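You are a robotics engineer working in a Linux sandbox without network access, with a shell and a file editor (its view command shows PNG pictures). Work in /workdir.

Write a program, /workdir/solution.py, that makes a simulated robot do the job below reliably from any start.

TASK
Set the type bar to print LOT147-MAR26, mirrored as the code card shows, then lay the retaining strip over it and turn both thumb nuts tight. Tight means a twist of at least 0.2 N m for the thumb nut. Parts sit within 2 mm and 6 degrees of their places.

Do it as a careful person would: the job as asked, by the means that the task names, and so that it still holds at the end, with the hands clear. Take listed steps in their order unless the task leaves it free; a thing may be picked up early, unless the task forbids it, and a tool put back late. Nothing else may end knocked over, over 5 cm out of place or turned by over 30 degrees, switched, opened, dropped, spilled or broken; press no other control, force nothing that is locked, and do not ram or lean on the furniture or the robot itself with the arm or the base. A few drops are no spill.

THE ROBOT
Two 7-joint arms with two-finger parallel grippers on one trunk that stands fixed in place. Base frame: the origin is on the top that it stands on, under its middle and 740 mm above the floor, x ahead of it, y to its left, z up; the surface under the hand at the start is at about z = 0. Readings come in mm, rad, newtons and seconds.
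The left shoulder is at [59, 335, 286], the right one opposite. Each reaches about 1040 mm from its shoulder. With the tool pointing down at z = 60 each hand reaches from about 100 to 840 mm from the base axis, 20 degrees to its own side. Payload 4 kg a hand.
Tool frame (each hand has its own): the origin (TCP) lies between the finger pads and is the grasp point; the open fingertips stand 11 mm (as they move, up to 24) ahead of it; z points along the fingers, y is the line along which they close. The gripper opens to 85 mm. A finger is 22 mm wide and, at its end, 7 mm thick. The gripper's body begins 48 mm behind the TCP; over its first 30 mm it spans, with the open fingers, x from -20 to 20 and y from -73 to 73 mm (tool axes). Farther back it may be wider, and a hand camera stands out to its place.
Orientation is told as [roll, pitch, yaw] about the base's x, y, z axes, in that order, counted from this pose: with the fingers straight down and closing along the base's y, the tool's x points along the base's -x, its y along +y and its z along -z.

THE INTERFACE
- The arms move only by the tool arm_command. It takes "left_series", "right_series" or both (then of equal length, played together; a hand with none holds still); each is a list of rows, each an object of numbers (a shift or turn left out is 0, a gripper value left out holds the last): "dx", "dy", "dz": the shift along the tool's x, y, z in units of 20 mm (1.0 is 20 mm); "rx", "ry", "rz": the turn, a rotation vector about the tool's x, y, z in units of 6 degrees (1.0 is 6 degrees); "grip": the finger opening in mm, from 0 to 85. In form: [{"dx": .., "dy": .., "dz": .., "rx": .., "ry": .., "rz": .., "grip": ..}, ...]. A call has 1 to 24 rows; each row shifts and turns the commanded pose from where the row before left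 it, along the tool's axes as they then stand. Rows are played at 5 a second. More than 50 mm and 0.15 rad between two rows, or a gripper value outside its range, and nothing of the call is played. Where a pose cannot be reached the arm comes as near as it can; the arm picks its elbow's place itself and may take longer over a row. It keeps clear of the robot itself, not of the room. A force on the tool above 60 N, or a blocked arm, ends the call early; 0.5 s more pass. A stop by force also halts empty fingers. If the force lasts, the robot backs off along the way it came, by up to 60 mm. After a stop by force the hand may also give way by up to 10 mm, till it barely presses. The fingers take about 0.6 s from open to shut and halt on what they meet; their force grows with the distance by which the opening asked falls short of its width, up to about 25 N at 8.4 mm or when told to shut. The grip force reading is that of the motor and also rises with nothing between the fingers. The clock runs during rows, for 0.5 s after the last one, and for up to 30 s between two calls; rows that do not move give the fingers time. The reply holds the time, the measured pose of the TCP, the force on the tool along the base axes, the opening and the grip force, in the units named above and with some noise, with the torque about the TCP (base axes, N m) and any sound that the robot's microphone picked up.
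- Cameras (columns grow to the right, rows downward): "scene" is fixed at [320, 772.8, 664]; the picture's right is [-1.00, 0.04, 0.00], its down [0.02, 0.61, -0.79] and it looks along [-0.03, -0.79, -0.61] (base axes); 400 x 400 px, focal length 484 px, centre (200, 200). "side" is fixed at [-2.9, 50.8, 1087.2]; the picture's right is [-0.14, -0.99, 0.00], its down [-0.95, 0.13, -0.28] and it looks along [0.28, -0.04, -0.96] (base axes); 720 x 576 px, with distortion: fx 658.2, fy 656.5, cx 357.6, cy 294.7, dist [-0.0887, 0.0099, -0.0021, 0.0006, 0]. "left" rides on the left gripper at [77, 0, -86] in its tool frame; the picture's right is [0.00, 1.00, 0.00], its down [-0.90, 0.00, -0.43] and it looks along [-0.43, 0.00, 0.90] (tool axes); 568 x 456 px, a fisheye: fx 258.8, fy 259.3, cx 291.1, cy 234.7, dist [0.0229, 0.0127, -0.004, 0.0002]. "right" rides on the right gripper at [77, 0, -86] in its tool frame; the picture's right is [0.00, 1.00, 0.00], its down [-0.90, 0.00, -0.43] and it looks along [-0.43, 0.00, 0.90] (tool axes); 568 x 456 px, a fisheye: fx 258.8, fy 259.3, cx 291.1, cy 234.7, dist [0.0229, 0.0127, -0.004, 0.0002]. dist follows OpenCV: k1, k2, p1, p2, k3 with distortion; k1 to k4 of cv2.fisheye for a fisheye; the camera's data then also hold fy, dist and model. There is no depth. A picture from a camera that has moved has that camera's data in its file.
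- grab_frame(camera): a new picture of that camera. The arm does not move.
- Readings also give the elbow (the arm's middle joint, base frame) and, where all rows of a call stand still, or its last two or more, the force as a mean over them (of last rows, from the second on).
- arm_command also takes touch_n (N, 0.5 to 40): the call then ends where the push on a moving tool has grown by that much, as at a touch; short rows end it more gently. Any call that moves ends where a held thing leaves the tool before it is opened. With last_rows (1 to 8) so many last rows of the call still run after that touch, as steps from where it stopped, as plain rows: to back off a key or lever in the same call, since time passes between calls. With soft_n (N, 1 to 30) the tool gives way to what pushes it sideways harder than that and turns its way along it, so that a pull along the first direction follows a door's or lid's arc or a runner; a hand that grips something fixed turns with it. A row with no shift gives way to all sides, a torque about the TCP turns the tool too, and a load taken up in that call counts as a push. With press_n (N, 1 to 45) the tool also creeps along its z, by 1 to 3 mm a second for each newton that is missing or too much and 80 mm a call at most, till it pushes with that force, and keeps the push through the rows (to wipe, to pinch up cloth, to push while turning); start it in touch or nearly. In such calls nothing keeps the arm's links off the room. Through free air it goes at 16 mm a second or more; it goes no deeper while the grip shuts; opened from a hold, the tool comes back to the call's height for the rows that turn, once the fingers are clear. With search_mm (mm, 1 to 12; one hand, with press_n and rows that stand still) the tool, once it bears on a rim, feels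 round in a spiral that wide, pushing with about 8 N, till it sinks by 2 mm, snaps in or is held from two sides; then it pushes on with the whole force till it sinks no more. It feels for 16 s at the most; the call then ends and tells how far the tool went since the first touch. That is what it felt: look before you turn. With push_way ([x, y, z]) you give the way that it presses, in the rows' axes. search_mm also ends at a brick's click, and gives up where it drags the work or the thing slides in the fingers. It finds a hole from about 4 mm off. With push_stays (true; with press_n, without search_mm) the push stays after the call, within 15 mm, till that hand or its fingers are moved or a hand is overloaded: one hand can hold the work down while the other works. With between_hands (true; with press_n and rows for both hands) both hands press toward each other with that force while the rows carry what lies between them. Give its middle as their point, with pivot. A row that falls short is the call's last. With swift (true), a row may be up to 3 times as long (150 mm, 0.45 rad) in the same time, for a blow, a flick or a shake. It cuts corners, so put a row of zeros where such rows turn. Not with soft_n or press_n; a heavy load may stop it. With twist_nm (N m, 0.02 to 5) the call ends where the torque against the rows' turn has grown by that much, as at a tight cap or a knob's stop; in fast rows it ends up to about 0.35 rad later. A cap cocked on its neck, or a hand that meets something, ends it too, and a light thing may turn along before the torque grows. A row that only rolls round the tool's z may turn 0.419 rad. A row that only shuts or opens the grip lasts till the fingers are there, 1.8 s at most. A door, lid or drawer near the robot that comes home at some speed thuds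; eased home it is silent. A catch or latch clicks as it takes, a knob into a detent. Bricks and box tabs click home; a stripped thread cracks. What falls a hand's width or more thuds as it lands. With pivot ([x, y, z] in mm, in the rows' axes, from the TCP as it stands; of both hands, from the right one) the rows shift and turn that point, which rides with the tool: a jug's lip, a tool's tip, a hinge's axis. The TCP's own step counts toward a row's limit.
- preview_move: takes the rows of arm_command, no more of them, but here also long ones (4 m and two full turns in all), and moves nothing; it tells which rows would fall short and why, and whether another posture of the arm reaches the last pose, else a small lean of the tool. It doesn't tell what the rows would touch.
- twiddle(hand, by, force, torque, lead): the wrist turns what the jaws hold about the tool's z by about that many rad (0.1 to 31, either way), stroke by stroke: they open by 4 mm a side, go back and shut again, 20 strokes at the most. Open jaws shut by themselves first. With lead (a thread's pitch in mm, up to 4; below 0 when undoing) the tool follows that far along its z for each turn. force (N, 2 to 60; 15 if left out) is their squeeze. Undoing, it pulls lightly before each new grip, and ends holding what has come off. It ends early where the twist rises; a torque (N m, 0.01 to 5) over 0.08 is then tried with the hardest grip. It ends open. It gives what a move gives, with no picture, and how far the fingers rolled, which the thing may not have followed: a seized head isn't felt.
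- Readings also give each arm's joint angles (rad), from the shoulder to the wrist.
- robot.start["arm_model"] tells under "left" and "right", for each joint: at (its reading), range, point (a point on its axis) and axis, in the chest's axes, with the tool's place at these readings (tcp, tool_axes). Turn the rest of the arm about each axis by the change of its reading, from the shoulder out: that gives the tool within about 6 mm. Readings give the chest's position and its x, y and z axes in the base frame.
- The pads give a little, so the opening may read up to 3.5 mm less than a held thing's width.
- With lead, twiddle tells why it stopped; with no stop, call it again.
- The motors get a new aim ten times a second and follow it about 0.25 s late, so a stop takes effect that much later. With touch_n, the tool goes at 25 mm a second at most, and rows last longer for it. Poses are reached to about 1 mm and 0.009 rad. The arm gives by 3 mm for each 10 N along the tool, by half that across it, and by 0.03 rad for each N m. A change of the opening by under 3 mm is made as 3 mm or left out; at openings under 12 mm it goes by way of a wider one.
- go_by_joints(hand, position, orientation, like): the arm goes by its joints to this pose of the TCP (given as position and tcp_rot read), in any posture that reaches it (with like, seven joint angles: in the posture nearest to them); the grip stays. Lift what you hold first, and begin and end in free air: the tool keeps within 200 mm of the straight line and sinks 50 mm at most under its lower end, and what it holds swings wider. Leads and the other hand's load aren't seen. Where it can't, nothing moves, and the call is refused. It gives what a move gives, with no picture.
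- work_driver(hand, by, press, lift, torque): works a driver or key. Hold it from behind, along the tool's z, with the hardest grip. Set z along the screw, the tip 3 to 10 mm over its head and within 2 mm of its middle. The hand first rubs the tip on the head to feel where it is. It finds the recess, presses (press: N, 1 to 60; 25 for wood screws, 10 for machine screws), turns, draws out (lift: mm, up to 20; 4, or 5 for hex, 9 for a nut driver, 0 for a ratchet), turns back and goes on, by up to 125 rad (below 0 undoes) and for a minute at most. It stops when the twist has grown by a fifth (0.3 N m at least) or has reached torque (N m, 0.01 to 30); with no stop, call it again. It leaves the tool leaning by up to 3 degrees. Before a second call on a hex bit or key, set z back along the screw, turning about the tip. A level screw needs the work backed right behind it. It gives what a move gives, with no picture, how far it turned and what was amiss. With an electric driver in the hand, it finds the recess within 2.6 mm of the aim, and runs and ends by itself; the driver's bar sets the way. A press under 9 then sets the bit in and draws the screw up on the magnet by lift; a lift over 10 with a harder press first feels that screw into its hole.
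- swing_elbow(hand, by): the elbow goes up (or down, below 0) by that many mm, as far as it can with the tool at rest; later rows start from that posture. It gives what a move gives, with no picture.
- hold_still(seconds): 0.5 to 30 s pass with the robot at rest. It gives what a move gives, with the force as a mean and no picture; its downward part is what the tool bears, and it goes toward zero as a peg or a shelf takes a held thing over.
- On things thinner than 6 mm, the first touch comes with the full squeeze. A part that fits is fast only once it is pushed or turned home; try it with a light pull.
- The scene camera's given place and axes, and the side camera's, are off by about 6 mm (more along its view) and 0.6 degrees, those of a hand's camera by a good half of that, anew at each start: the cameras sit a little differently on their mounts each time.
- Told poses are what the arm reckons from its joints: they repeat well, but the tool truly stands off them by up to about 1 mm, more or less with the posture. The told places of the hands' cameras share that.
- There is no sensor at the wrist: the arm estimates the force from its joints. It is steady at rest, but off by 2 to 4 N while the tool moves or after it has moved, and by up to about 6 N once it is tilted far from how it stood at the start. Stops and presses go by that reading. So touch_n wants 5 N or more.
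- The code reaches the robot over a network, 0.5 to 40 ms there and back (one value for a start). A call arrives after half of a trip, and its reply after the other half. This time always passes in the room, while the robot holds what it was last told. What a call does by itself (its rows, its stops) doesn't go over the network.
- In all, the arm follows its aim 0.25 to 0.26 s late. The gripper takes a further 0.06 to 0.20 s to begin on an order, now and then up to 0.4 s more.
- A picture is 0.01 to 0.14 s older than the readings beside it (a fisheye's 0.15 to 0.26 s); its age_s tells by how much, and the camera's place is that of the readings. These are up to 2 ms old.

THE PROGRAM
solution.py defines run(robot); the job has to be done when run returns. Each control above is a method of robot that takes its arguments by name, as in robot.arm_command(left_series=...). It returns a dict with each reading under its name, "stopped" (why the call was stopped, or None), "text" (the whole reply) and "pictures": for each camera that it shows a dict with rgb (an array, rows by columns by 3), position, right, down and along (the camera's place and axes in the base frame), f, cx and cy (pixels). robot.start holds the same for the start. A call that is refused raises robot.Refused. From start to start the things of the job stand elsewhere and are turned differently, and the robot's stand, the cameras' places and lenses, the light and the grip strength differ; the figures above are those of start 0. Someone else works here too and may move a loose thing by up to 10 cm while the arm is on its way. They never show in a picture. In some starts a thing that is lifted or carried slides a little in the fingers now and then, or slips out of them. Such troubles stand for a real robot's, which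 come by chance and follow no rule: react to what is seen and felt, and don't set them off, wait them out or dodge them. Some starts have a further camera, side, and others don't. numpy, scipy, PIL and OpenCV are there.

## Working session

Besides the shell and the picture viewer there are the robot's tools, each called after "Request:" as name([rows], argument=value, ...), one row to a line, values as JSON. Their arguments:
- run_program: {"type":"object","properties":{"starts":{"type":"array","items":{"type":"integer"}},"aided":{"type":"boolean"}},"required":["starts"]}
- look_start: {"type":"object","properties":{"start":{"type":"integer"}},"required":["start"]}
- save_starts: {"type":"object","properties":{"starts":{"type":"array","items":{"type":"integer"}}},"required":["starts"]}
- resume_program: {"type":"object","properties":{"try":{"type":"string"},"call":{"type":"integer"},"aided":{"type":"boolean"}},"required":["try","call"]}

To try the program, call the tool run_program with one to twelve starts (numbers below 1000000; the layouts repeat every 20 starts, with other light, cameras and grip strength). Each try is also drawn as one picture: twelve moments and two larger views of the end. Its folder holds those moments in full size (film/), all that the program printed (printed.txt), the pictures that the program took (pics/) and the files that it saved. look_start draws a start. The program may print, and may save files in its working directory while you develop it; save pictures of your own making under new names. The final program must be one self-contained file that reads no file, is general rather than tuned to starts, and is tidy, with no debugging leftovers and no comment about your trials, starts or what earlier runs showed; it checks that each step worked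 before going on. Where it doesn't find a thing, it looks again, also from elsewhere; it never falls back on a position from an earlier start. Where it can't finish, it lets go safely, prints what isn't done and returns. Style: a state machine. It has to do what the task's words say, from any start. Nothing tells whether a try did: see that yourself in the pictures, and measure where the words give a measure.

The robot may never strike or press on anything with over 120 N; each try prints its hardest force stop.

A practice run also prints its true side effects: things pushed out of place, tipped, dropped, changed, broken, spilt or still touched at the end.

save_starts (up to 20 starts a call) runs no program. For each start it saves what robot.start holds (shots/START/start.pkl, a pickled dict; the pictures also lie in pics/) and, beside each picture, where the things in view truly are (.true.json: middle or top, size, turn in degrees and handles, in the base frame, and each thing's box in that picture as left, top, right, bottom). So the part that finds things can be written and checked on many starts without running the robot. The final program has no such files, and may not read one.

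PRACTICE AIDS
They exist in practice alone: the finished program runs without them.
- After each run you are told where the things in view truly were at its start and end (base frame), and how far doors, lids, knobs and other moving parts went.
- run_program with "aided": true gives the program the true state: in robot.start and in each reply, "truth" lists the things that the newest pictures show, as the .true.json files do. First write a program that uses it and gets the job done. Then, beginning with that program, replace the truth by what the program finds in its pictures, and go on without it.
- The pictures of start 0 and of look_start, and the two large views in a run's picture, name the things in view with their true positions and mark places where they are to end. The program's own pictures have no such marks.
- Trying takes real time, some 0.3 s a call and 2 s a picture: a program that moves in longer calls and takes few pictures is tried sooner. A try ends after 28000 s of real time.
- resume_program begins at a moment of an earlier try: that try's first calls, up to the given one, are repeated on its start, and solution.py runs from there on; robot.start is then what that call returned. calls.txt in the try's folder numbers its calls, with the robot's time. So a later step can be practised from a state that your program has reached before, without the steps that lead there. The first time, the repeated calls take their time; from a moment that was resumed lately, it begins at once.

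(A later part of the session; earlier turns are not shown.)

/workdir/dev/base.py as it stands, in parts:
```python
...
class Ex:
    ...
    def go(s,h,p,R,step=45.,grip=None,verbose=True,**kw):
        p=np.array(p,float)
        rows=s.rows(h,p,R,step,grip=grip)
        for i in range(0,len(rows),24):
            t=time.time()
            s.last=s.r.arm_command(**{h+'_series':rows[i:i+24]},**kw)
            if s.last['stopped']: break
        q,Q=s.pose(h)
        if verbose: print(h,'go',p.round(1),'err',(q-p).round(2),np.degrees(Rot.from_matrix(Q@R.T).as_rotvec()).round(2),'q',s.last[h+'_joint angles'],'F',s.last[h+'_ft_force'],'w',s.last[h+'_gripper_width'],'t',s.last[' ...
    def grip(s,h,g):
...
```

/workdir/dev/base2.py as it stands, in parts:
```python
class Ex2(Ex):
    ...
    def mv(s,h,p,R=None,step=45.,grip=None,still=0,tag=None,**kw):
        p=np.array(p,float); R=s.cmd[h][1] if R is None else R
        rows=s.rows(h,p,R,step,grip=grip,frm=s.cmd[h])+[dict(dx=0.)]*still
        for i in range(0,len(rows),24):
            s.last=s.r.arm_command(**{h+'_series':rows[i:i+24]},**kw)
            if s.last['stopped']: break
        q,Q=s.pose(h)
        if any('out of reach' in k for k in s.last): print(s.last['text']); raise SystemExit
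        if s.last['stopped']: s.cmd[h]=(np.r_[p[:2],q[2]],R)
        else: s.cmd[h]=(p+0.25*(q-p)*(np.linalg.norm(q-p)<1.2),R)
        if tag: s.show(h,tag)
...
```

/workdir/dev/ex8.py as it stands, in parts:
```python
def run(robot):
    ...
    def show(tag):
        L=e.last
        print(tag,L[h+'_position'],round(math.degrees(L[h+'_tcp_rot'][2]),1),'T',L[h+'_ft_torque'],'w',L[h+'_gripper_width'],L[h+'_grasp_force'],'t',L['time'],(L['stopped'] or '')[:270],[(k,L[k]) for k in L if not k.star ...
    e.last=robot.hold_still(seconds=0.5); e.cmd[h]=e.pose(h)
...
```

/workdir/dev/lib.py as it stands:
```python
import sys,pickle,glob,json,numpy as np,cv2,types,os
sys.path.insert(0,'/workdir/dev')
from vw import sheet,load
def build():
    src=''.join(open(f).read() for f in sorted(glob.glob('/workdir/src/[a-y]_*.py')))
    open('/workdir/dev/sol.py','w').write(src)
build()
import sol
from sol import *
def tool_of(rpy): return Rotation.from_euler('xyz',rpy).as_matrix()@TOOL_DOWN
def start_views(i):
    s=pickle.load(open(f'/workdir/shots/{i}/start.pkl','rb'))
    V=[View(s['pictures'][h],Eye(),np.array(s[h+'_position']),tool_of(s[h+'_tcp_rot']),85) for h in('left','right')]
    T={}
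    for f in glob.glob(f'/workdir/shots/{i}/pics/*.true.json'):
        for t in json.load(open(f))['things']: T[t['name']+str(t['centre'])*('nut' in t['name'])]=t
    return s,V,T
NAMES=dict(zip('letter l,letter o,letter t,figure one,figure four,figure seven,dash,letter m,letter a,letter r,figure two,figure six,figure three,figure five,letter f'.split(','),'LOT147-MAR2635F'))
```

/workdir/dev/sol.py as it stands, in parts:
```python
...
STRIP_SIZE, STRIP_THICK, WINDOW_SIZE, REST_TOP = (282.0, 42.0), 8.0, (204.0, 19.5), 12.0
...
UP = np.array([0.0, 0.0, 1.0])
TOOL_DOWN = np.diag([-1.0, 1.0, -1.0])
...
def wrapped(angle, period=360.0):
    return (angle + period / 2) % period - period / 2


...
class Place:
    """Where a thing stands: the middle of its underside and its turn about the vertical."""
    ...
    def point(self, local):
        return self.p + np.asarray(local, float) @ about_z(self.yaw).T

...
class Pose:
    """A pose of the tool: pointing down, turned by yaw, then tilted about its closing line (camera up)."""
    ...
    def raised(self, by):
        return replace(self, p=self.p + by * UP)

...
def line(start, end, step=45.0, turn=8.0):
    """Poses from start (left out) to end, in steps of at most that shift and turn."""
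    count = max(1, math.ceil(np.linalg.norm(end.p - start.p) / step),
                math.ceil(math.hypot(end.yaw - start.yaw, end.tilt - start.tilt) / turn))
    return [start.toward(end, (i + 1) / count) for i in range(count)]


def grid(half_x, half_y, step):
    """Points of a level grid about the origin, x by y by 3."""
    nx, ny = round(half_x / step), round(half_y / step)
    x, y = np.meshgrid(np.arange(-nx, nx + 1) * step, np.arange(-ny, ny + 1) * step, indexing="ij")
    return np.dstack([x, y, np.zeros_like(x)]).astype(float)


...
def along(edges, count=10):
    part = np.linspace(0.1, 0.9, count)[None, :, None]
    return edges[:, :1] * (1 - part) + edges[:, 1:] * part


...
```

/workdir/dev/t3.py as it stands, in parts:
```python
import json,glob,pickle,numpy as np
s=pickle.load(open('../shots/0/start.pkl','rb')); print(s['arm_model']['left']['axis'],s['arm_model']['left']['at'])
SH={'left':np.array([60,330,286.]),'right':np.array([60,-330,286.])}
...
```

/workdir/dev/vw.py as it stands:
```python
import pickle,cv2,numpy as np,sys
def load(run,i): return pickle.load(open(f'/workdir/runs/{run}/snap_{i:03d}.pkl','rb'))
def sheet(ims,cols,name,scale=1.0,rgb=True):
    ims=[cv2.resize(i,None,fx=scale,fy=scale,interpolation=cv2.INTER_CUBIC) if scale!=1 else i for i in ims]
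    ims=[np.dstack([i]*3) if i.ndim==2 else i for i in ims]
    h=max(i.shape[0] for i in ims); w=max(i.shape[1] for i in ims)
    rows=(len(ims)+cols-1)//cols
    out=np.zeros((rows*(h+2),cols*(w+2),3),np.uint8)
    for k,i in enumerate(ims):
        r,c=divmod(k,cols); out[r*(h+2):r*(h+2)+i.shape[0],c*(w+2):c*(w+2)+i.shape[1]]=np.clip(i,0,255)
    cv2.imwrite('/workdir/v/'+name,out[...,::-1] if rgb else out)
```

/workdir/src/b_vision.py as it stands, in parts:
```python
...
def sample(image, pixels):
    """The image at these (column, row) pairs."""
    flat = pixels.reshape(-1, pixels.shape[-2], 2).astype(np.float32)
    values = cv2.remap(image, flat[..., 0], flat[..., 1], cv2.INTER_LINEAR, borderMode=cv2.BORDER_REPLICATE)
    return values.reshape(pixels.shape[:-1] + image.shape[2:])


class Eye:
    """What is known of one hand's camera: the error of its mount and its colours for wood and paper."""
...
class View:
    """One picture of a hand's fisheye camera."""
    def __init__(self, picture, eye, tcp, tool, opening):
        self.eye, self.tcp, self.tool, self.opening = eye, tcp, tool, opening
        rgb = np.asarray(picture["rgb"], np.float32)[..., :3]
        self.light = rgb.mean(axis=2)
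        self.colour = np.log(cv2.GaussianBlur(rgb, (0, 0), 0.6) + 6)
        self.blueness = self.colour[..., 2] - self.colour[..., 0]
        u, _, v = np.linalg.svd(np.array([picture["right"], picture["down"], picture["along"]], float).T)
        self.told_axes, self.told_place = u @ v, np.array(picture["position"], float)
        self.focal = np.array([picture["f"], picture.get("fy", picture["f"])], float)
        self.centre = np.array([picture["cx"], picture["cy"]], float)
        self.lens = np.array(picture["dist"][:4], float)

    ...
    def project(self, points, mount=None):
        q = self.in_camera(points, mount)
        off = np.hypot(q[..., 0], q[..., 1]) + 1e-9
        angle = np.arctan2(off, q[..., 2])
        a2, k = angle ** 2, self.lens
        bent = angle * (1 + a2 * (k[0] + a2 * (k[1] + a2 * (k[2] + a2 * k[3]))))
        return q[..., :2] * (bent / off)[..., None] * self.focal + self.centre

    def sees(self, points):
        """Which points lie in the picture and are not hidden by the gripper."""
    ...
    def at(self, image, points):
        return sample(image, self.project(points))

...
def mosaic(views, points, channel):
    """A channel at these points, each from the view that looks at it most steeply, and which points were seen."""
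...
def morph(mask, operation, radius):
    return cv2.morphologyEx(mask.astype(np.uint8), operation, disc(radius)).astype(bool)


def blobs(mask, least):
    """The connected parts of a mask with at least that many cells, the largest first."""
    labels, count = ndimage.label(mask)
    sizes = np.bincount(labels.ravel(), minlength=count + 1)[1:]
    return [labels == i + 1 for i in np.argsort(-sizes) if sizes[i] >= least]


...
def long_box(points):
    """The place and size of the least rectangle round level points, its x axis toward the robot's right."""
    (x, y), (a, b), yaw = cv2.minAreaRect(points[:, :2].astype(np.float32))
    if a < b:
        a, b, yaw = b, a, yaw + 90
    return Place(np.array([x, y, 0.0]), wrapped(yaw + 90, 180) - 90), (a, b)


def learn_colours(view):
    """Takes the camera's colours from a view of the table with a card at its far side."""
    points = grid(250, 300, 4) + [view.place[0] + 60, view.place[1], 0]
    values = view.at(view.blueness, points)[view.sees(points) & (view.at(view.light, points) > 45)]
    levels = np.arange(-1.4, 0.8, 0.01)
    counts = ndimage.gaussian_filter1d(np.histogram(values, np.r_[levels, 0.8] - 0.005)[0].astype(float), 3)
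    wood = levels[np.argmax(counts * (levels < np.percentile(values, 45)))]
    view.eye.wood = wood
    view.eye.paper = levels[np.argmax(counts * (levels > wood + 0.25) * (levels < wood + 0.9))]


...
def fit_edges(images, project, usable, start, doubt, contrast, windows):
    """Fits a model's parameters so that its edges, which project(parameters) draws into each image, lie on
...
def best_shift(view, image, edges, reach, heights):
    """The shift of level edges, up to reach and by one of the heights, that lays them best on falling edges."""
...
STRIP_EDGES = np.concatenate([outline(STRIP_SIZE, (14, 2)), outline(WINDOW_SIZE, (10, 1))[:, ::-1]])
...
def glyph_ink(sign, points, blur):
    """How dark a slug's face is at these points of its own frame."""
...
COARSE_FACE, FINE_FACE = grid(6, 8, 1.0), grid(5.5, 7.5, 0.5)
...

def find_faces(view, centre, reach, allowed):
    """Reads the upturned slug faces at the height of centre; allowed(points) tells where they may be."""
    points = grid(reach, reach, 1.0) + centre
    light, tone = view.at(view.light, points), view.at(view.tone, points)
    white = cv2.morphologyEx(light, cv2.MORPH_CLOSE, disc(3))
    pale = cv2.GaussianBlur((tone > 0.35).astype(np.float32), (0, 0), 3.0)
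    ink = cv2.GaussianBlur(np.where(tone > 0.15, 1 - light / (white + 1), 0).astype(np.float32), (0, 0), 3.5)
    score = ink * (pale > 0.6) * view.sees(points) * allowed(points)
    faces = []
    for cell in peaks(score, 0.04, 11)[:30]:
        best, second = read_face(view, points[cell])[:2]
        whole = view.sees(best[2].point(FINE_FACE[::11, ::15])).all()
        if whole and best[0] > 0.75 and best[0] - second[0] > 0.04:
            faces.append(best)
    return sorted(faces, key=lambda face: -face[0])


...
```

```bash
cd /workdir/dev; python - <<'EOF'
f='/workdir/src/b_vision.py'; s=open(f).read()
s=s.replace('''    flat = pixels.reshape(-1, pixels.shape[-2], 2).astype(np.float32)
    values = cv2.remap(image, flat[..., 0], flat[..., 1], cv2.INTER_LINEAR, borderMode=cv2.BORDER_REPLICATE)
    return values.reshape(pixels.shape[:-1] + image.shape[2:])
''','''    count = pixels.size // 2
    rows = np.resize(pixels.astype(np.float32), (count // 256 + 1, 256, 2))
    values = cv2.remap(image, rows, None, cv2.INTER_LINEAR, borderMode=cv2.BORDER_REPLICATE)
    return values.reshape((-1,) + image.shape[2:])[:count].reshape(pixels.shape[:-1] + image.shape[2:])
''')
open(f,'w').write(s)
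EOF
python t4.py 2>&1 | sed 's/np.float64//g' | grep -v "^\[ *[23][0-9]"
```

```text
0 [214.5 -99.4  69.8] -90; 1 [ 215.1 -100.5  110.3] -90; 2 [215.  -19.3  69.7] -90; 3 [214.8  60.   70.5] -90; 4 [215.2  58.9 150.2] -90; 5 [244.9  20.   99.5] -90; 6 [200.  -59.8 109.9] 180; 7 [215.5 -59.6  71.2] 90; 8 [215.   19.8  69.3] 90; 9 [214.9  99.9  70.4] 90; 10 [215.2 -60.3 149.1] 90; 11 [185.3   0.4 100.2] 90; 12 [200.2 -49.8 100.7] -135; 13 [249.7 -50.4 100. ] -45; 14 [292.3   0.3 149.5] 0; 15 [259.2 -60.3  70.4] 0; 16 [260.2  59.8  69.8] 0; 17 [291.9   0.7 100.2] 0; 18 [ 330.5 -119.7   59.6] 0; 
[-0.93 -0.08  3.64] [-0.22 -0.13  0.1 ] [215.74   0.43   0.  ] -90.34 0.94 3.468515634536743
[-0.91  0.1   3.73] [-0.07 -0.08 -0.3 ] [215.72   0.38   0.  ] -89.96 0.97 3.157785177230835
[-1.04 -0.01  3.65] [-0.24 -0.05 -0.32] [2.1583e+02 1.9000e-01 0.0000e+00] -89.94 0.9 3.9163362979888916
[-0.98  0.1   3.73] [-0.07 -0.08 -0.07] [215.68   0.25   0.  ] -90.16 0.99 1.7809536457061768
0 [((-0.56), (-0.11)), ((-0.45), (-0.01))] [(0.83, 'OK'), (0.82, 'OK'), (0.26, [315.0, 174.0]), (0.25, [344.0, 171.0]), (0.25, [268.0, 182.0]), (0.24, [394.0, -76.0])] [[304.0, 24.0, 6.0], [473.0, -123.0, 6.0]]
1 [((-0.52), (-0.1)), ((-0.54), (-0.29))] [(0.9, 'OK'), (0.68, 'OK'), (0.31, [304.0, 186.0]), (0.29, [370.0, 170.0]), (0.28, [296.0, -302.0]), (0.27, [322.0, 99.0])] [[485.0, -277.0, 6.0], [378.0, -78.0, 6.0]]
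2 [((-0.39), (-0.02)), ((-0.65), (-0.08))] [(0.34, [392.0, 118.0]), (0.3, [392.0, -303.0]), (0.3, [266.0, -249.0]), (0.27, [388.0, -348.0]), (0.27, [342.0, 120.0]), (0.25, [446.0, -116.0])] [[185.0, -247.0, 6.0], [250.0, -268.0, 6.0]]
3 [((-0.4), (-0.03)), ((-0.56), (-0.06))] [(0.65, 'OK'), (0.29, [254.0, -202.0]), (0.25, [303.0, 276.0]), (0.25, [424.0, 171.0]), (0.25, [364.0, 108.0]), (0.25, [398.0, -120.0])] [[150.0, 48.0, 6.0], [293.0, -76.0, 6.0]]
4 [((-0.56), (-0.01)), ((-0.63), (-0.11))] [(0.6, 'OK'), (0.56, 'OK'), (0.49, [441.0, 18.0]), (0.28, [441.0, -141.0]), (0.27, [414.0, 99.0]), (0.25, [320.0, 123.0])] [[221.0, 210.0, 6.0], [152.0, -187.0, 6.0]]
5 [((-0.43), (-0.05)), ((-0.52), (-0.05))] [(0.67, 'OK'), (0.64, 'OK'), (0.35, [390.0, -172.0]), (0.32, [392.0, -10.0]), (0.27, [294.0, 176.0]), (0.24, [418.0, 57.0])] [[312.0, -178.0, 6.0], [425.0, 81.0, 6.0]]
6 [((-0.39), (-0.05)), ((-0.46), (0.0))] [(0.81, 'OK'), (0.79, 'OK'), (0.38, [357.0, 72.0]), (0.37, [298.0, -172.0]), (0.32, [292.0, -254.0]), (0.3, [388.0, 168.0])] [[310.0, 248.0, 6.0], [346.0, 94.0, 6.0]]
7 [((-0.53), (-0.07)), ((-0.52), (-0.06))] [(0.81, 'OK'), (0.68, 'OK'), (0.28, [114.0, -346.0]), (0.24, [322.0, 225.0]), (0.23, [314.0, 255.0]), (0.23, [384.0, 230.0])] [[458.0, 252.0, 6.0], [287.0, 20.0, 6.0]]
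8 [((-0.67), (-0.11)), ((-0.8), (-0.22))] [(0.88, 'OK'), (0.86, 'OK'), (0.35, [452.0, -171.0]), (0.33, [291.0, 213.0]), (0.32, [303.0, 54.0]), (0.3, [286.0, 190.0])] [[377.0, -14.0, 6.0], [225.0, -339.0, 6.0]]
9 [((-0.55), (-0.09)), ((-0.64), (-0.39))] [(0.89, 'OK'), (0.7, 'OK'), (0.31, [516.0, 40.0]), (0.3, [444.0, 117.0]), (0.28, [387.0, 118.0]), (0.25, [386.0, -244.0])] [[516.0, 63.0, 6.0], [521.0, -101.0, 6.0]]
10 [((-0.42), (-0.04)), ((-0.47), (-0.02))] [(1.34, 'OK'), (1.22, 'OK'), (0.37, [309.0, 258.0]), (0.33, [300.0, -213.0]), (0.32, [372.0, 226.0]), (0.31, [362.0, 339.0])] [[323.0, -43.0, 6.0], [347.0, -147.0, 6.0]]
11 [((-0.54), (-0.08)), ((-0.64), (-0.1))] [(1.11, 'OK'), (0.88, 'OK'), (0.33, [294.0, 146.0]), (0.32, [358.0, 159.0]), (0.31, [333.0, 154.0]), (0.26, [381.0, 164.0])] [[342.0, -92.0, 6.0], [365.0, -2.0, 6.0]]
12 [((-0.46), (-0.04)), ((-0.58), (-0.05))] [(0.66, 'OK'), (0.64, 'OK'), (0.28, [384.0, 124.0]), (0.25, [438.0, 126.0]), (0.25, [362.0, -370.0]), (0.23, [354.0, 124.0])] [[264.0, 224.0, 6.0], [317.0, 39.0, 6.0]]
13 [((-0.56), (-0.06)), ((-0.66), (-0.09))] [(0.81, 'OK'), (0.75, 'OK'), (0.29, [382.0, 144.0]), (0.27, [444.0, -124.0]), (0.24, [328.0, 150.0]), (0.24, [386.0, -232.0])] [[529.0, 74.0, 6.0], [466.0, 133.0, 6.0]]
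14 [((-0.42), (-0.02)), ((-0.56), (-0.06))] [(0.64, 'OK'), (0.38, [333.0, 96.0]), (0.36, [225.0, -272.0]), (0.31, [230.0, -315.0]), (0.31, [402.0, 108.0]), (0.3, [360.0, 100.0])] [[110.0, 56.0, 6.0], [336.0, -184.0, 6.0]]
15 [((-0.48), (-0.03)), ((-0.53), (-0.08))] [(1.1, 'OK'), (0.98, 'OK'), (0.48, [399.0, 22.0]), (0.38, [390.0, -122.0]), (0.37, [372.0, 110.0]), (0.34, [340.0, 110.0])] [[460.0, -12.0, 6.0], [285.0, -109.0, 6.0]]
16 [((-0.5), (-0.05)), ((-0.58), (-0.09))] [(0.67, 'OK'), (0.56, [339.0, 70.0]), (0.37, [282.0, -188.0]), (0.35, [351.0, 159.0]), (0.35, [297.0, 164.0]), (0.34, [328.0, 160.0])] [[169.0, 223.0, 6.0], [269.0, -133.0, 6.0]]
17 [((-0.24), (0.1)), ((-0.39), (-0.05))] [(0.8, 'OK'), (0.73, 'OK'), (0.31, [513.0, -303.0]), (0.31, [378.0, 58.0]), (0.29, [388.0, 153.0]), (0.28, [286.0, 118.0])] [[372.0, 78.0, 6.0], [515.0, -327.0, 6.0]]
18 [((-0.68), (-0.09)), ((-0.72), (-0.13))] [(1.14, 'OK'), (1.12, 'OK'), (0.36, [294.0, 260.0]), (0.31, [453.0, 298.0]), (0.31, [358.0, 380.0]), (0.3, [388.0, 390.0])] [[287.0, 280.0, 6.0], [342.0, 109.0, 6.0]]
19 [((-0.37), (0.02)), ((-0.6), (-0.08))] [(0.64, 'OK'), (0.32, 'OK'), (0.29, [254.0, -285.0]), (0.28, [236.0, -354.0]), (0.27, [261.0, -393.0]), (0.23, [116.0, 315.0])] [[458.0, -11.0, 6.0], [212.0, 145.0, 6.0]]
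```

```bash
cd /workdir/src; python - <<'EOF'
f='/workdir/src/b_vision.py'; s=open(f).read()
s=s.replace('''    view.eye.paper = levels[np.argmax(counts * (levels > wood + 0.25) * (levels < wood + 0.9))]
''','''    tops = counts * (counts >= ndimage.maximum_filter1d(counts, 11)) * (np.abs(levels - wood - 0.55) < 0.3)
    view.eye.paper = levels[np.argmax(tops)] if tops.any() else wood + 0.45
''')
s=s.replace('''        whole = view.sees(best[2].point(FINE_FACE[::11, ::15])).all()
        if whole and best[0] > 0.75 and best[0] - second[0] > 0.04:
            faces.append(best)
''','''        if best[0] > 0.75 and best[0] - second[0] > 0.04 and looks_like_face(view, *best[1:]):
            faces.append(best)
''')
s=s.replace('''def find_faces(''','''def looks_like_face(view, sign, face):
    """Whether the whole face is in sight, with dark strokes on an even, pale ground."""
    points, ink = face.point(FINE_FACE), glyph_ink(sign, FINE_FACE, 0.35)
    light, ground = view.at(view.light, points), ink < 0.1
    white = np.median(light[ground])
    return bool(view.sees(points[::11, ::15]).all() and np.median(light[ink > 0.85]) < 0.72 * white
                and np.percentile(light[ground], 8) > 0.7 * white and np.median(view.at(view.tone, points)[ground]) > 0.4)


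def find_faces(''')
s+='''

def find_strip(views, near):
    """The place of the blue strip in a region of points at about its height."""
    tone, seen = mosaic(views, near, "tone")
    for blob in blobs(morph(seen & (tone > 1.7), cv2.MORPH_CLOSE, 2), 500):
        place, size = long_box(near[blob])
        if abs(size[0] - STRIP_SIZE[0]) < 30 and abs(size[1] - STRIP_SIZE[1]) < 16:
            return place
    return None


def fit_strip(view, strip, doubt, reach):
    """Fits the strip's top face, from a guess of its place. Gives the place, the slopes of the face across
    and along it in degrees, and the share of its edges that agree. doubt is for x, y, z, yaw and the slopes."""
    blue = np.clip(view.tone, 1.0, None) * np.float32(30)
    top = STRIP_THICK * UP
    shift = best_shift(view, blue, strip.point(STRIP_EDGES + top), reach, [-12, -6, 0] if doubt[2] > 5 else [0])
    points, middle = along(STRIP_EDGES), strip.p + shift + top

    def placed(x):
        return middle + x[:3] + points @ Rotation.from_euler("xyz", [x[4], x[5], strip.yaw + x[3]], degrees=True).as_matrix().T

    usable = view.sees(placed(np.zeros(6))).all(axis=1)
    x, share = fit_edges([blue], lambda x: [view.project(placed(x))], usable, np.zeros(6), np.array(doubt, float),
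                         2.0, (7, 4, 2.5, 1.5))
    return Place(middle + x[:3] - top, strip.yaw + x[3]), x[4:], share
'''
open(f,'w').write(s)
EOF
cat > c_arm.py <<'EOF'


# ---------------------------------------------------------------- arms

WRIST_BEHIND, NEAREST, FARTHEST, MOST_TWIST = 309.5, 253.0, 718.0, 178.0
STILL = {"dx": 0.0}


class Trouble(Exception):
    """A step that did not work."""


class Arm:
    """One arm with its hand camera. It keeps the commanded pose, from which the robot's rows count."""

    def __init__(self, name, robot):
        self.name, self.robot, self.reading, self.eye = name, robot, robot.start, Eye()
        model = robot.start["arm_model"][name]
        self.shoulder = np.array(robot.start["chest position"]) + [*model["point"][0][:2], model["point"][1][2]]
        self.side = math.copysign(1.0, self.shoulder[1])
        self.tcp, self.axes = self.measured()
        twist = math.copysign(1.0, model["axis"][6][2]) * math.degrees(self.value("joint angles")[6])
        self.pose = self.pose_near(self.bearing(self.tcp) + 180 + twist)
        self.opening = self.value("gripper_width")
        self.bar = None
        self.grip_centre = 0.0

    def value(self, what):
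        return self.reading[f"{self.name}_{what}"]

    def measured(self):
        axes = Rotation.from_euler("xyz", self.value("tcp_rot")).as_matrix() @ TOOL_DOWN
        return np.array(self.value("position"), float), axes

    def pose_near(self, yaw):
        """The measured pose, with its yaw counted on from the given one."""
        p, axes = self.measured()
        turned = math.degrees(math.atan2(-axes[0, 1], axes[1, 1]))
        return Pose(p, yaw + wrapped(turned - yaw), math.degrees(math.atan2(axes[2, 0], -axes[2, 2])))

    def bearing(self, point):
        return math.degrees(math.atan2(point[1] - self.shoulder[1], point[0] - self.shoulder[0]))

    def twist(self, pose):
        """About the last joint's angle: 0 with the camera facing away from the shoulder."""
        return pose.yaw - self.bearing(pose.p - WRIST_BEHIND * pose.axes[:, 2]) - 180

    def wound(self, pose):
        """The same pose with the yaw that lies within the last joint's range."""
        twist = self.twist(pose)
        return replace(pose, yaw=pose.yaw + wrapped(twist) - twist)

    def stretch(self, pose):
        return np.linalg.norm(pose.p - WRIST_BEHIND * pose.axes[:, 2] - self.shoulder)

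    def reaches(self, pose, slack=0.0):
        return NEAREST - slack < self.stretch(pose) < FARTHEST + slack and abs(self.twist(pose)) < MOST_TWIST + 5 * slack

    def strain(self, pose):
        """0 in the middle of the arm's range, about 1 at each of its limits."""
        stretch = self.stretch(pose)
        return (max(0.0, 1 - min(stretch - NEAREST, FARTHEST - stretch) / 25) ** 2
                + max(0.0, (abs(self.twist(pose)) - 120) / 45) ** 2)

    def rows(self, poses):
        """The rows that lead through poses; a number among them sets the opening."""
        rows, p, axes = [], self.tcp, self.axes
        for pose in poses:
            if isinstance(pose, Pose):
                shift = (pose.p - p) @ axes / 20
                turn = Rotation.from_matrix(axes.T @ pose.axes).as_rotvec(degrees=True) / 6
                rows.append({key: round(float(v), 5) for key, v in zip(("dx", "dy", "dz", "rx", "ry", "rz"), [*shift, *turn])})
                p, axes = pose.p, pose.axes
            else:
                rows.append({"grip": float(pose)})
        return rows

    def take_over(self, reading):
        """Accepts a reply after which the commanded pose is the measured one."""
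        self.reading = reading
        self.tcp, self.axes = self.measured()
        self.pose = self.pose_near(self.bearing(self.tcp) + 180 + self.last_joint())

    def last_joint(self):
        upward = self.robot.start["arm_model"][self.name]["axis"][6][2]
        return math.copysign(1.0, upward) * math.degrees(self.value("joint angles")[6])

    def play(self, steps, opening=None, free=True, **guards):
        """Moves through poses and openings. Gives the reason where the robot stopped early, else None."""
        for first in range(0, len(steps), 24):
            part = steps[first:first + 24]
            rows = self.rows(part)
            if opening is not None and first == 0:
                rows[0]["grip"] = self.opening = float(opening)
            reading = self.robot.arm_command(**{f"{self.name}_series": rows}, **guards)
            self.opening = next((step for step in reversed(part) if not isinstance(step, Pose)), self.opening)
            if any("out of reach" in key for key in reading):
                self.take_over(reading)
                raise Trouble(f"the {self.name} hand could not reach its aim")
            if reading["stopped"]:
                self.take_over(reading)
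                return reading["stopped"]
            self.reading = reading
            self.pose = next((step for step in reversed(part) if isinstance(step, Pose)), self.pose)
            self.tcp, self.axes = self.pose.p, self.pose.axes
        if free:
            p, axes = self.measured()
            self.tcp = self.tcp + 0.3 * (p - self.tcp)
            self.axes = self.axes @ Rotation.from_rotvec(0.3 * Rotation.from_matrix(self.axes.T @ axes).as_rotvec()).as_matrix()
        return None

    def move(self, steps, opening=None, free=True):
        stopped = self.play(steps, opening, free)
        if stopped:
            raise Trouble(f"the {self.name} hand was stopped: {stopped}")

    def go(self, pose, opening=None, step=45.0):
        """Straight to a pose, to rest there."""
        self.move(line(self.pose, pose, step) + [pose] * 2, opening)

    def lower(self, quick, slow=0.0, force=6.0):
        """Goes down by quick, then more gently by slow, till it touches. Tells whether it did."""
        start, turn = self.pose, self.pose.raised(-quick)
        steps = (line(start, turn, 5.0) if quick > 0 else []) + (line(turn, turn.raised(-slow), 2.0) if slow > 0 else [])
        stopped = self.play(steps, touch_n=force)
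        if stopped and "force on the tool changed" not in stopped:
            raise Trouble(f"the {self.name} hand was stopped: {stopped}")
        if stopped:
            self.pose = start.raised(self.tcp[2] - start.p[2])
            self.tcp, self.axes = self.pose.p, self.pose.axes
        return bool(stopped)

    def feel_in(self, force, width):
        """Presses straight down and feels round for the hole under what the hand holds."""
        way = [float(v) for v in -UP @ self.axes]
        self.take_over(self.robot.arm_command(**{f"{self.name}_series": [STILL] * 2}, press_n=force,
                                              search_mm=width, push_way=way))

    def grip(self, opening):
        """Opens or shuts the fingers and gives the width at which they stand."""
        self.move([opening], free=False)
        return self.value("gripper_width")

    def view(self, picture=None):
        picture = picture or self.robot.grab_frame(camera=self.name)["pictures"][self.name]
        return View(picture, self.eye, *self.measured(), self.value("gripper_width"))
EOF
python - <<'EOF'
f='/workdir/src/c_arm.py'; s=open(f).read()
s=s.replace('''        self.tcp, self.axes = self.measured()
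        twist = math.copysign(1.0, model["axis"][6][2]) * math.degrees(self.value("joint angles")[6])
        self.pose = self.pose_near(self.bearing(self.tcp) + 180 + twist)
''','''        self.twist_sense = math.copysign(1.0, model["axis"][6][2])
        self.take_over(robot.start)
''')
s=s.replace('''    def pose_near(self, yaw):
        """The measured pose, with its yaw counted on from the given one."""
        p, axes = self.measured()
        turned = math.degrees(math.atan2(-axes[0, 1], axes[1, 1]))
        return Pose(p, yaw + wrapped(turned - yaw), math.degrees(math.atan2(axes[2, 0], -axes[2, 2])))

''','')
s=s.replace('''        self.tcp, self.axes = self.measured()
        self.pose = self.pose_near(self.bearing(self.tcp) + 180 + self.last_joint())

    def last_joint(self):
        upward = self.robot.start["arm_model"][self.name]["axis"][6][2]
        return math.copysign(1.0, upward) * math.degrees(self.value("joint angles")[6])
''','''        self.tcp, self.axes = p, axes = self.measured()
        rough = self.bearing(p) + 180 + self.twist_sense * math.degrees(self.value("joint angles")[6])
        yaw = rough + wrapped(math.degrees(math.atan2(-axes[0, 1], axes[1, 1])) - rough)
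        self.pose = Pose(p, yaw, math.degrees(math.atan2(axes[2, 0], -axes[2, 2])))
''')
s=s.replace("self.name, self.robot, self.reading, self.eye = name, robot, robot.start, Eye()","self.name, self.robot, self.eye = name, robot, Eye()")
open(f,'w').write(s)
EOF
cd /workdir/dev; python - <<'EOF'
from lib import *
print(np.degrees(np.arctan2(Pose(np.zeros(3),30,20).axes[2,0],-Pose(np.zeros(3),30,20).axes[2,2])), Pose(np.zeros(3),0,20).axes)
ims=[]
for i in (0,5,7,9,12,18):
    s,V,T=start_views(i)
    class R: start=s
    print([ (a.pose.yaw,a.twist(a.pose),a.shoulder) for a in (Arm('left',R),Arm('right',R))])
    pts=grid(450,1100,5)+[400,0,0]
    c,seen=mosaic(V,pts,'colour'); im=np.exp(c)*seen[...,None]; im=im[::-1,::-1].copy()
    for y in range(-1000,1001,200): im[:, (1100-y)//5]=(255,0,0)
    ims.append(im)
sheet(ims,2,'a.png',2)
EOF
```

```text
20.0 [[-0.93969262  0.         -0.34202014]
 [ 0.          1.          0.        ]
 [ 0.34202014  0.         -0.93969262]]
[(0.0, -156.76175582067378, array([ 59.9, 330.1, 285.8])), (360.0, 159.57299911067122, array([  59.9, -329.9,  285.8]))]
[(0.0, -148.83143946930286, array([ 60.1, 330. , 285.8])), (0.0, -170.61285056329012, array([  60.1, -330. ,  285.8]))]
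[(0.11459155902616658, -162.64500324220876, array([ 60.1, 330. , 285.8])), (360.0, 143.4333166171964, array([  60.1, -330. ,  285.8]))]
[(-0.00022918327084653356, -150.59676046073184, array([ 60.1, 330. , 285.8])), (360.0, 166.06637581996307, array([  60.1, -330. ,  285.8]))]
[(-0.11459155902616658, -156.14490154641524, array([ 59.9, 330. , 285.6])), (359.77081688194767, 171.24886840716994, array([  59.9, -330. ,  285.6]))]
[(0.0, -167.69869548522004, array([ 59.9, 329.8, 285.8])), (360.0, 140.76337783900522, array([  59.9, -330.2,  285.8]))]
```

View /workdir/v/a.png

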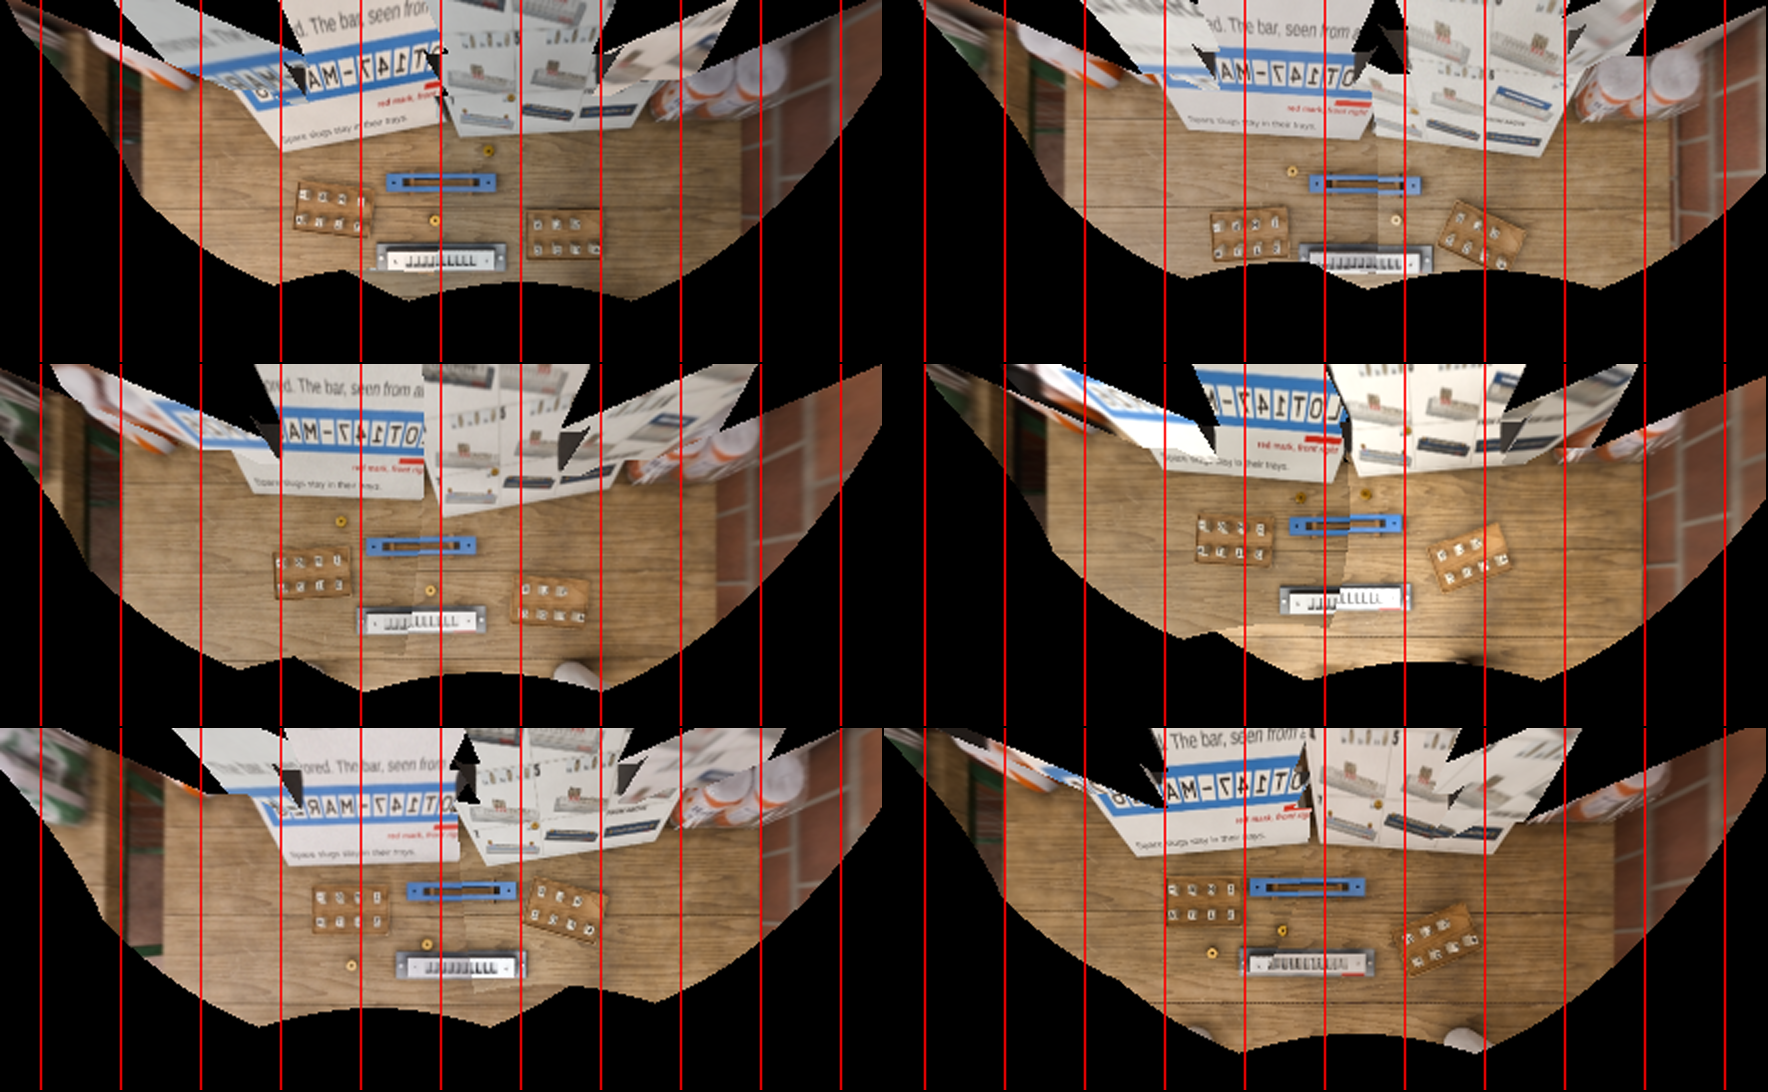

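```bash
cd /workdir; ls; ls src dev runs; cat src/a_head.py
```

```text
dev
pics
runs
shots
solution.py
src
start0
v
dev:
ba.py
base.py
base2.py
cal1.py
d0.npy
edge.py
ex1.py
ex2.py
ex3.py
ex4.py
ex5.py
ex6.py
ex7.py
ex8.py
geo.py
lib.py
sol.py
t1.py
t2.py
t3.py
t4.py
vw.py
x004.npy

runs:
002_start3
003_start0
004_start0
005_start0
006_start0
007_start0
008_start0
009_start0
010_start0
011_start0

src:
a_head.py
b_vision.py
c_arm.py
"""Sets LOT147-MAR26 in the type bar, lays the retaining strip over it and tightens both thumb nuts.

Everything is found with the two hand cameras, whose mounts are calibrated on the empty bar.
Lengths are in mm and angles in degrees, in the base frame unless a name says otherwise.
"""
import math
from dataclasses import dataclass, replace
from functools import lru_cache

import cv2
import numpy as np
from scipy import ndimage
from scipy.optimize import least_squares
from scipy.spatial.transform import Rotation

CODE = "LOT147-MAR26"

# The bar's x axis runs from its last pocket to its first one, at the robot's right; slugs and strip lie alike.
BAR_SIZE, BAR_TOP, PLATE_SIZE = (283.6, 44.2), 34.0, (330.0, 62.0)
POCKET_SIZE, POCKET_PITCH, POCKET_FLOOR = (15.3, 25.2), 17.0, 22.0
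STUD_X, STUD_TOP = 123.5, 50.0
SLUG_THICK, SLUG_HEAD, SLUG_FOOT, SLUG_LEDGE, SLUG_HIGH, GLYPH_Z = 14.0, 18.0, 24.0, 12.0, 34.0, 33.2
TRAY_FLOOR = 4.0
STRIP_SIZE, STRIP_THICK, WINDOW_SIZE, REST_TOP = (282.0, 42.0), 8.0, (204.0, 19.5), 12.0
NUT_WIDE, NUT_HIGH, NUT_BORE, THREAD_PITCH = 26.0, 12.0, 6.0, 1.0
CARD_HIGH, CARD_LEAN = 265.0, 0.36

# The strokes of each sign as it prints, on a grid of 4 by 6 units of 2 mm.
FONT = {
    "L": [[(0, 6), (0, 0), (4, 0)]],
    "O": [[(1, 0), (0, 1), (0, 5), (1, 6), (3, 6), (4, 5), (4, 1), (3, 0), (1, 0)]],
    "T": [[(0, 6), (4, 6)], [(2, 6), (2, 0)]],
    "M": [[(0, 0), (0, 6), (2, 3), (4, 6), (4, 0)]],
    "A": [[(0, 0), (2, 6), (4, 0)], [(0.7, 2), (3.3, 2)]],
    "R": [[(0, 0), (0, 6), (3, 6), (4, 5), (4, 4), (3, 3), (0, 3)], [(2, 3), (4, 0)]],
    "F": [[(4, 6), (0, 6), (0, 0)], [(0, 3), (3, 3)]],
    "-": [[(0, 3), (4, 3)]],
    "1": [[(1, 5), (2, 6), (2, 0)], [(1, 0), (3, 0)]],
    "2": [[(0, 5), (1, 6), (3, 6), (4, 5), (4, 4), (0, 0), (4, 0)]],
    "3": [[(0, 6), (4, 6), (2, 3.5), (3, 3.5), (4, 2.5), (4, 1), (3, 0), (0, 0)]],
    "4": [[(3, 0), (3, 6), (0, 2), (4, 2)]],
    "5": [[(4, 6), (0, 6), (0, 3.5), (3, 3.5), (4, 2.5), (4, 1), (3, 0), (0, 0)]],
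    "6": [[(3.5, 6), (1.5, 6), (0, 4), (0, 1), (1, 0), (3, 0), (4, 1), (4, 2.5), (3, 3.5), (0, 3.5)]],
    "7": [[(0, 6), (4, 6), (1.5, 0)]],
}
SYMMETRIC = "O-"


# ---------------------------------------------------------------- geometry

UP = np.array([0.0, 0.0, 1.0])
TOOL_DOWN = np.diag([-1.0, 1.0, -1.0])


def about_y(angle):
    c, s = math.cos(math.radians(angle)), math.sin(math.radians(angle))
    return np.array([[c, 0, s], [0, 1, 0], [-s, 0, c]])


def about_z(angle):
    c, s = math.cos(math.radians(angle)), math.sin(math.radians(angle))
    return np.array([[c, -s, 0], [s, c, 0], [0, 0, 1]])


def wrapped(angle, period=360.0):
    return (angle + period / 2) % period - period / 2


def apart(a, b):
    """The level distance of two points."""
    return math.hypot(a[0] - b[0], a[1] - b[1])


@dataclass(frozen=True, eq=False)
class Place:
    """Where a thing stands: the middle of its underside and its turn about the vertical."""
    p: np.ndarray
    yaw: float = 0.0

    def point(self, local):
        return self.p + np.asarray(local, float) @ about_z(self.yaw).T

    def local(self, point):
        return (np.asarray(point, float) - self.p) @ about_z(self.yaw)

    def shifted(self, x=0.0, y=0.0, z=0.0):
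        return Place(self.point([x, y, z]), self.yaw)


@dataclass(frozen=True, eq=False)
class Pose:
    """A pose of the tool: pointing down, turned by yaw, then tilted about its closing line (camera up)."""
    p: np.ndarray
    yaw: float
    tilt: float = 0.0

    @property
    def axes(self):
        return about_z(self.yaw) @ TOOL_DOWN @ about_y(self.tilt)

    def raised(self, by):
        return replace(self, p=self.p + by * UP)

    def at_least(self, height):
        return self.raised(max(0.0, height - self.p[2]))

    def toward(self, other, part):
        return Pose(self.p + part * (other.p - self.p), self.yaw + part * (other.yaw - self.yaw),
                    self.tilt + part * (other.tilt - self.tilt))


def line(start, end, step=45.0, turn=8.0):
    """Poses from start (left out) to end, in steps of at most that shift and turn."""
    count = max(1, math.ceil(np.linalg.norm(end.p - start.p) / step),
                math.ceil(math.hypot(end.yaw - start.yaw, end.tilt - start.tilt) / turn))
    return [start.toward(end, (i + 1) / count) for i in range(count)]


def grid(half_x, half_y, step):
    """Points of a level grid about the origin, x by y by 3."""
    nx, ny = round(half_x / step), round(half_y / step)
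    x, y = np.meshgrid(np.arange(-nx, nx + 1) * step, np.arange(-ny, ny + 1) * step, indexing="ij")
    return np.dstack([x, y, np.zeros_like(x)]).astype(float)


def outline(size, pieces=(1, 1), centre=0.0):
    """The edges of a level rectangle, anticlockwise and cut into pieces, as pairs of points."""
    corners = np.array([(-1, -1, 0), (1, -1, 0), (1, 1, 0), (-1, 1, 0)]) * [size[0] / 2, size[1] / 2, 0]
    corners += [centre, 0, 0]
    edges = []
    for i in range(4):
        marks = np.linspace(corners[i], corners[(i + 1) % 4], pieces[i % 2] + 1)
        edges += zip(marks[:-1], marks[1:])
    return np.array(edges)


def along(edges, count=10):
    part = np.linspace(0.1, 0.9, count)[None, :, None]
    return edges[:, :1] * (1 - part) + edges[:, 1:] * part


def box_gap(points, place, size):
    """The level distance of points from a rectangle, below 0 inside it."""
    over = np.abs(place.local(points)[..., :2]) - np.asarray(size) / 2
    return np.linalg.norm(np.maximum(over, 0), axis=-1) + np.minimum(over.max(axis=-1), 0)


def pocket_x(index):
    return ((len(CODE) - 1) / 2 - index) * POCKET_PITCH


def tip_ahead(opening):
    """How far the fingertips stand ahead of the TCP."""
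    return float(np.interp(opening, [0, 18, 26, 42, 60, 85], [24.0, 24.4, 24.1, 22.6, 19.2, 11.0]))


@lru_cache(maxsize=None)
def hand_hull(opening):
    """Points on the outside of fingers, gripper, cameras and wrist, in the tool frame."""
    tip, half = tip_ahead(opening), opening / 2
    points = [(x, side * y, tip - back) for back, thick in ((0, 7.5), (9, 8), (18, 10), (28, 17), (40, 27))
              for x in (-11, -4, 4, 11) for side in (-1, 1) for y in (half, half + thick)]
    blocks = [((-20, 20), 70, (-48, -78)), ((70, 97), 15, (-76, -112)), ((82,), 48, (-130, -155)),
              ((-58,), 18, (-80, -125))]
    points += [(x, side * y, z) for xs, y, zs in blocks for x in xs for side in (-1, 0, 1) for z in zs]
    points += [(46 * math.cos(a), 46 * math.sin(a), z) for a in np.arange(8) * math.pi / 4 for z in (-95, -190, -290)]
    return np.array(points, float)
```

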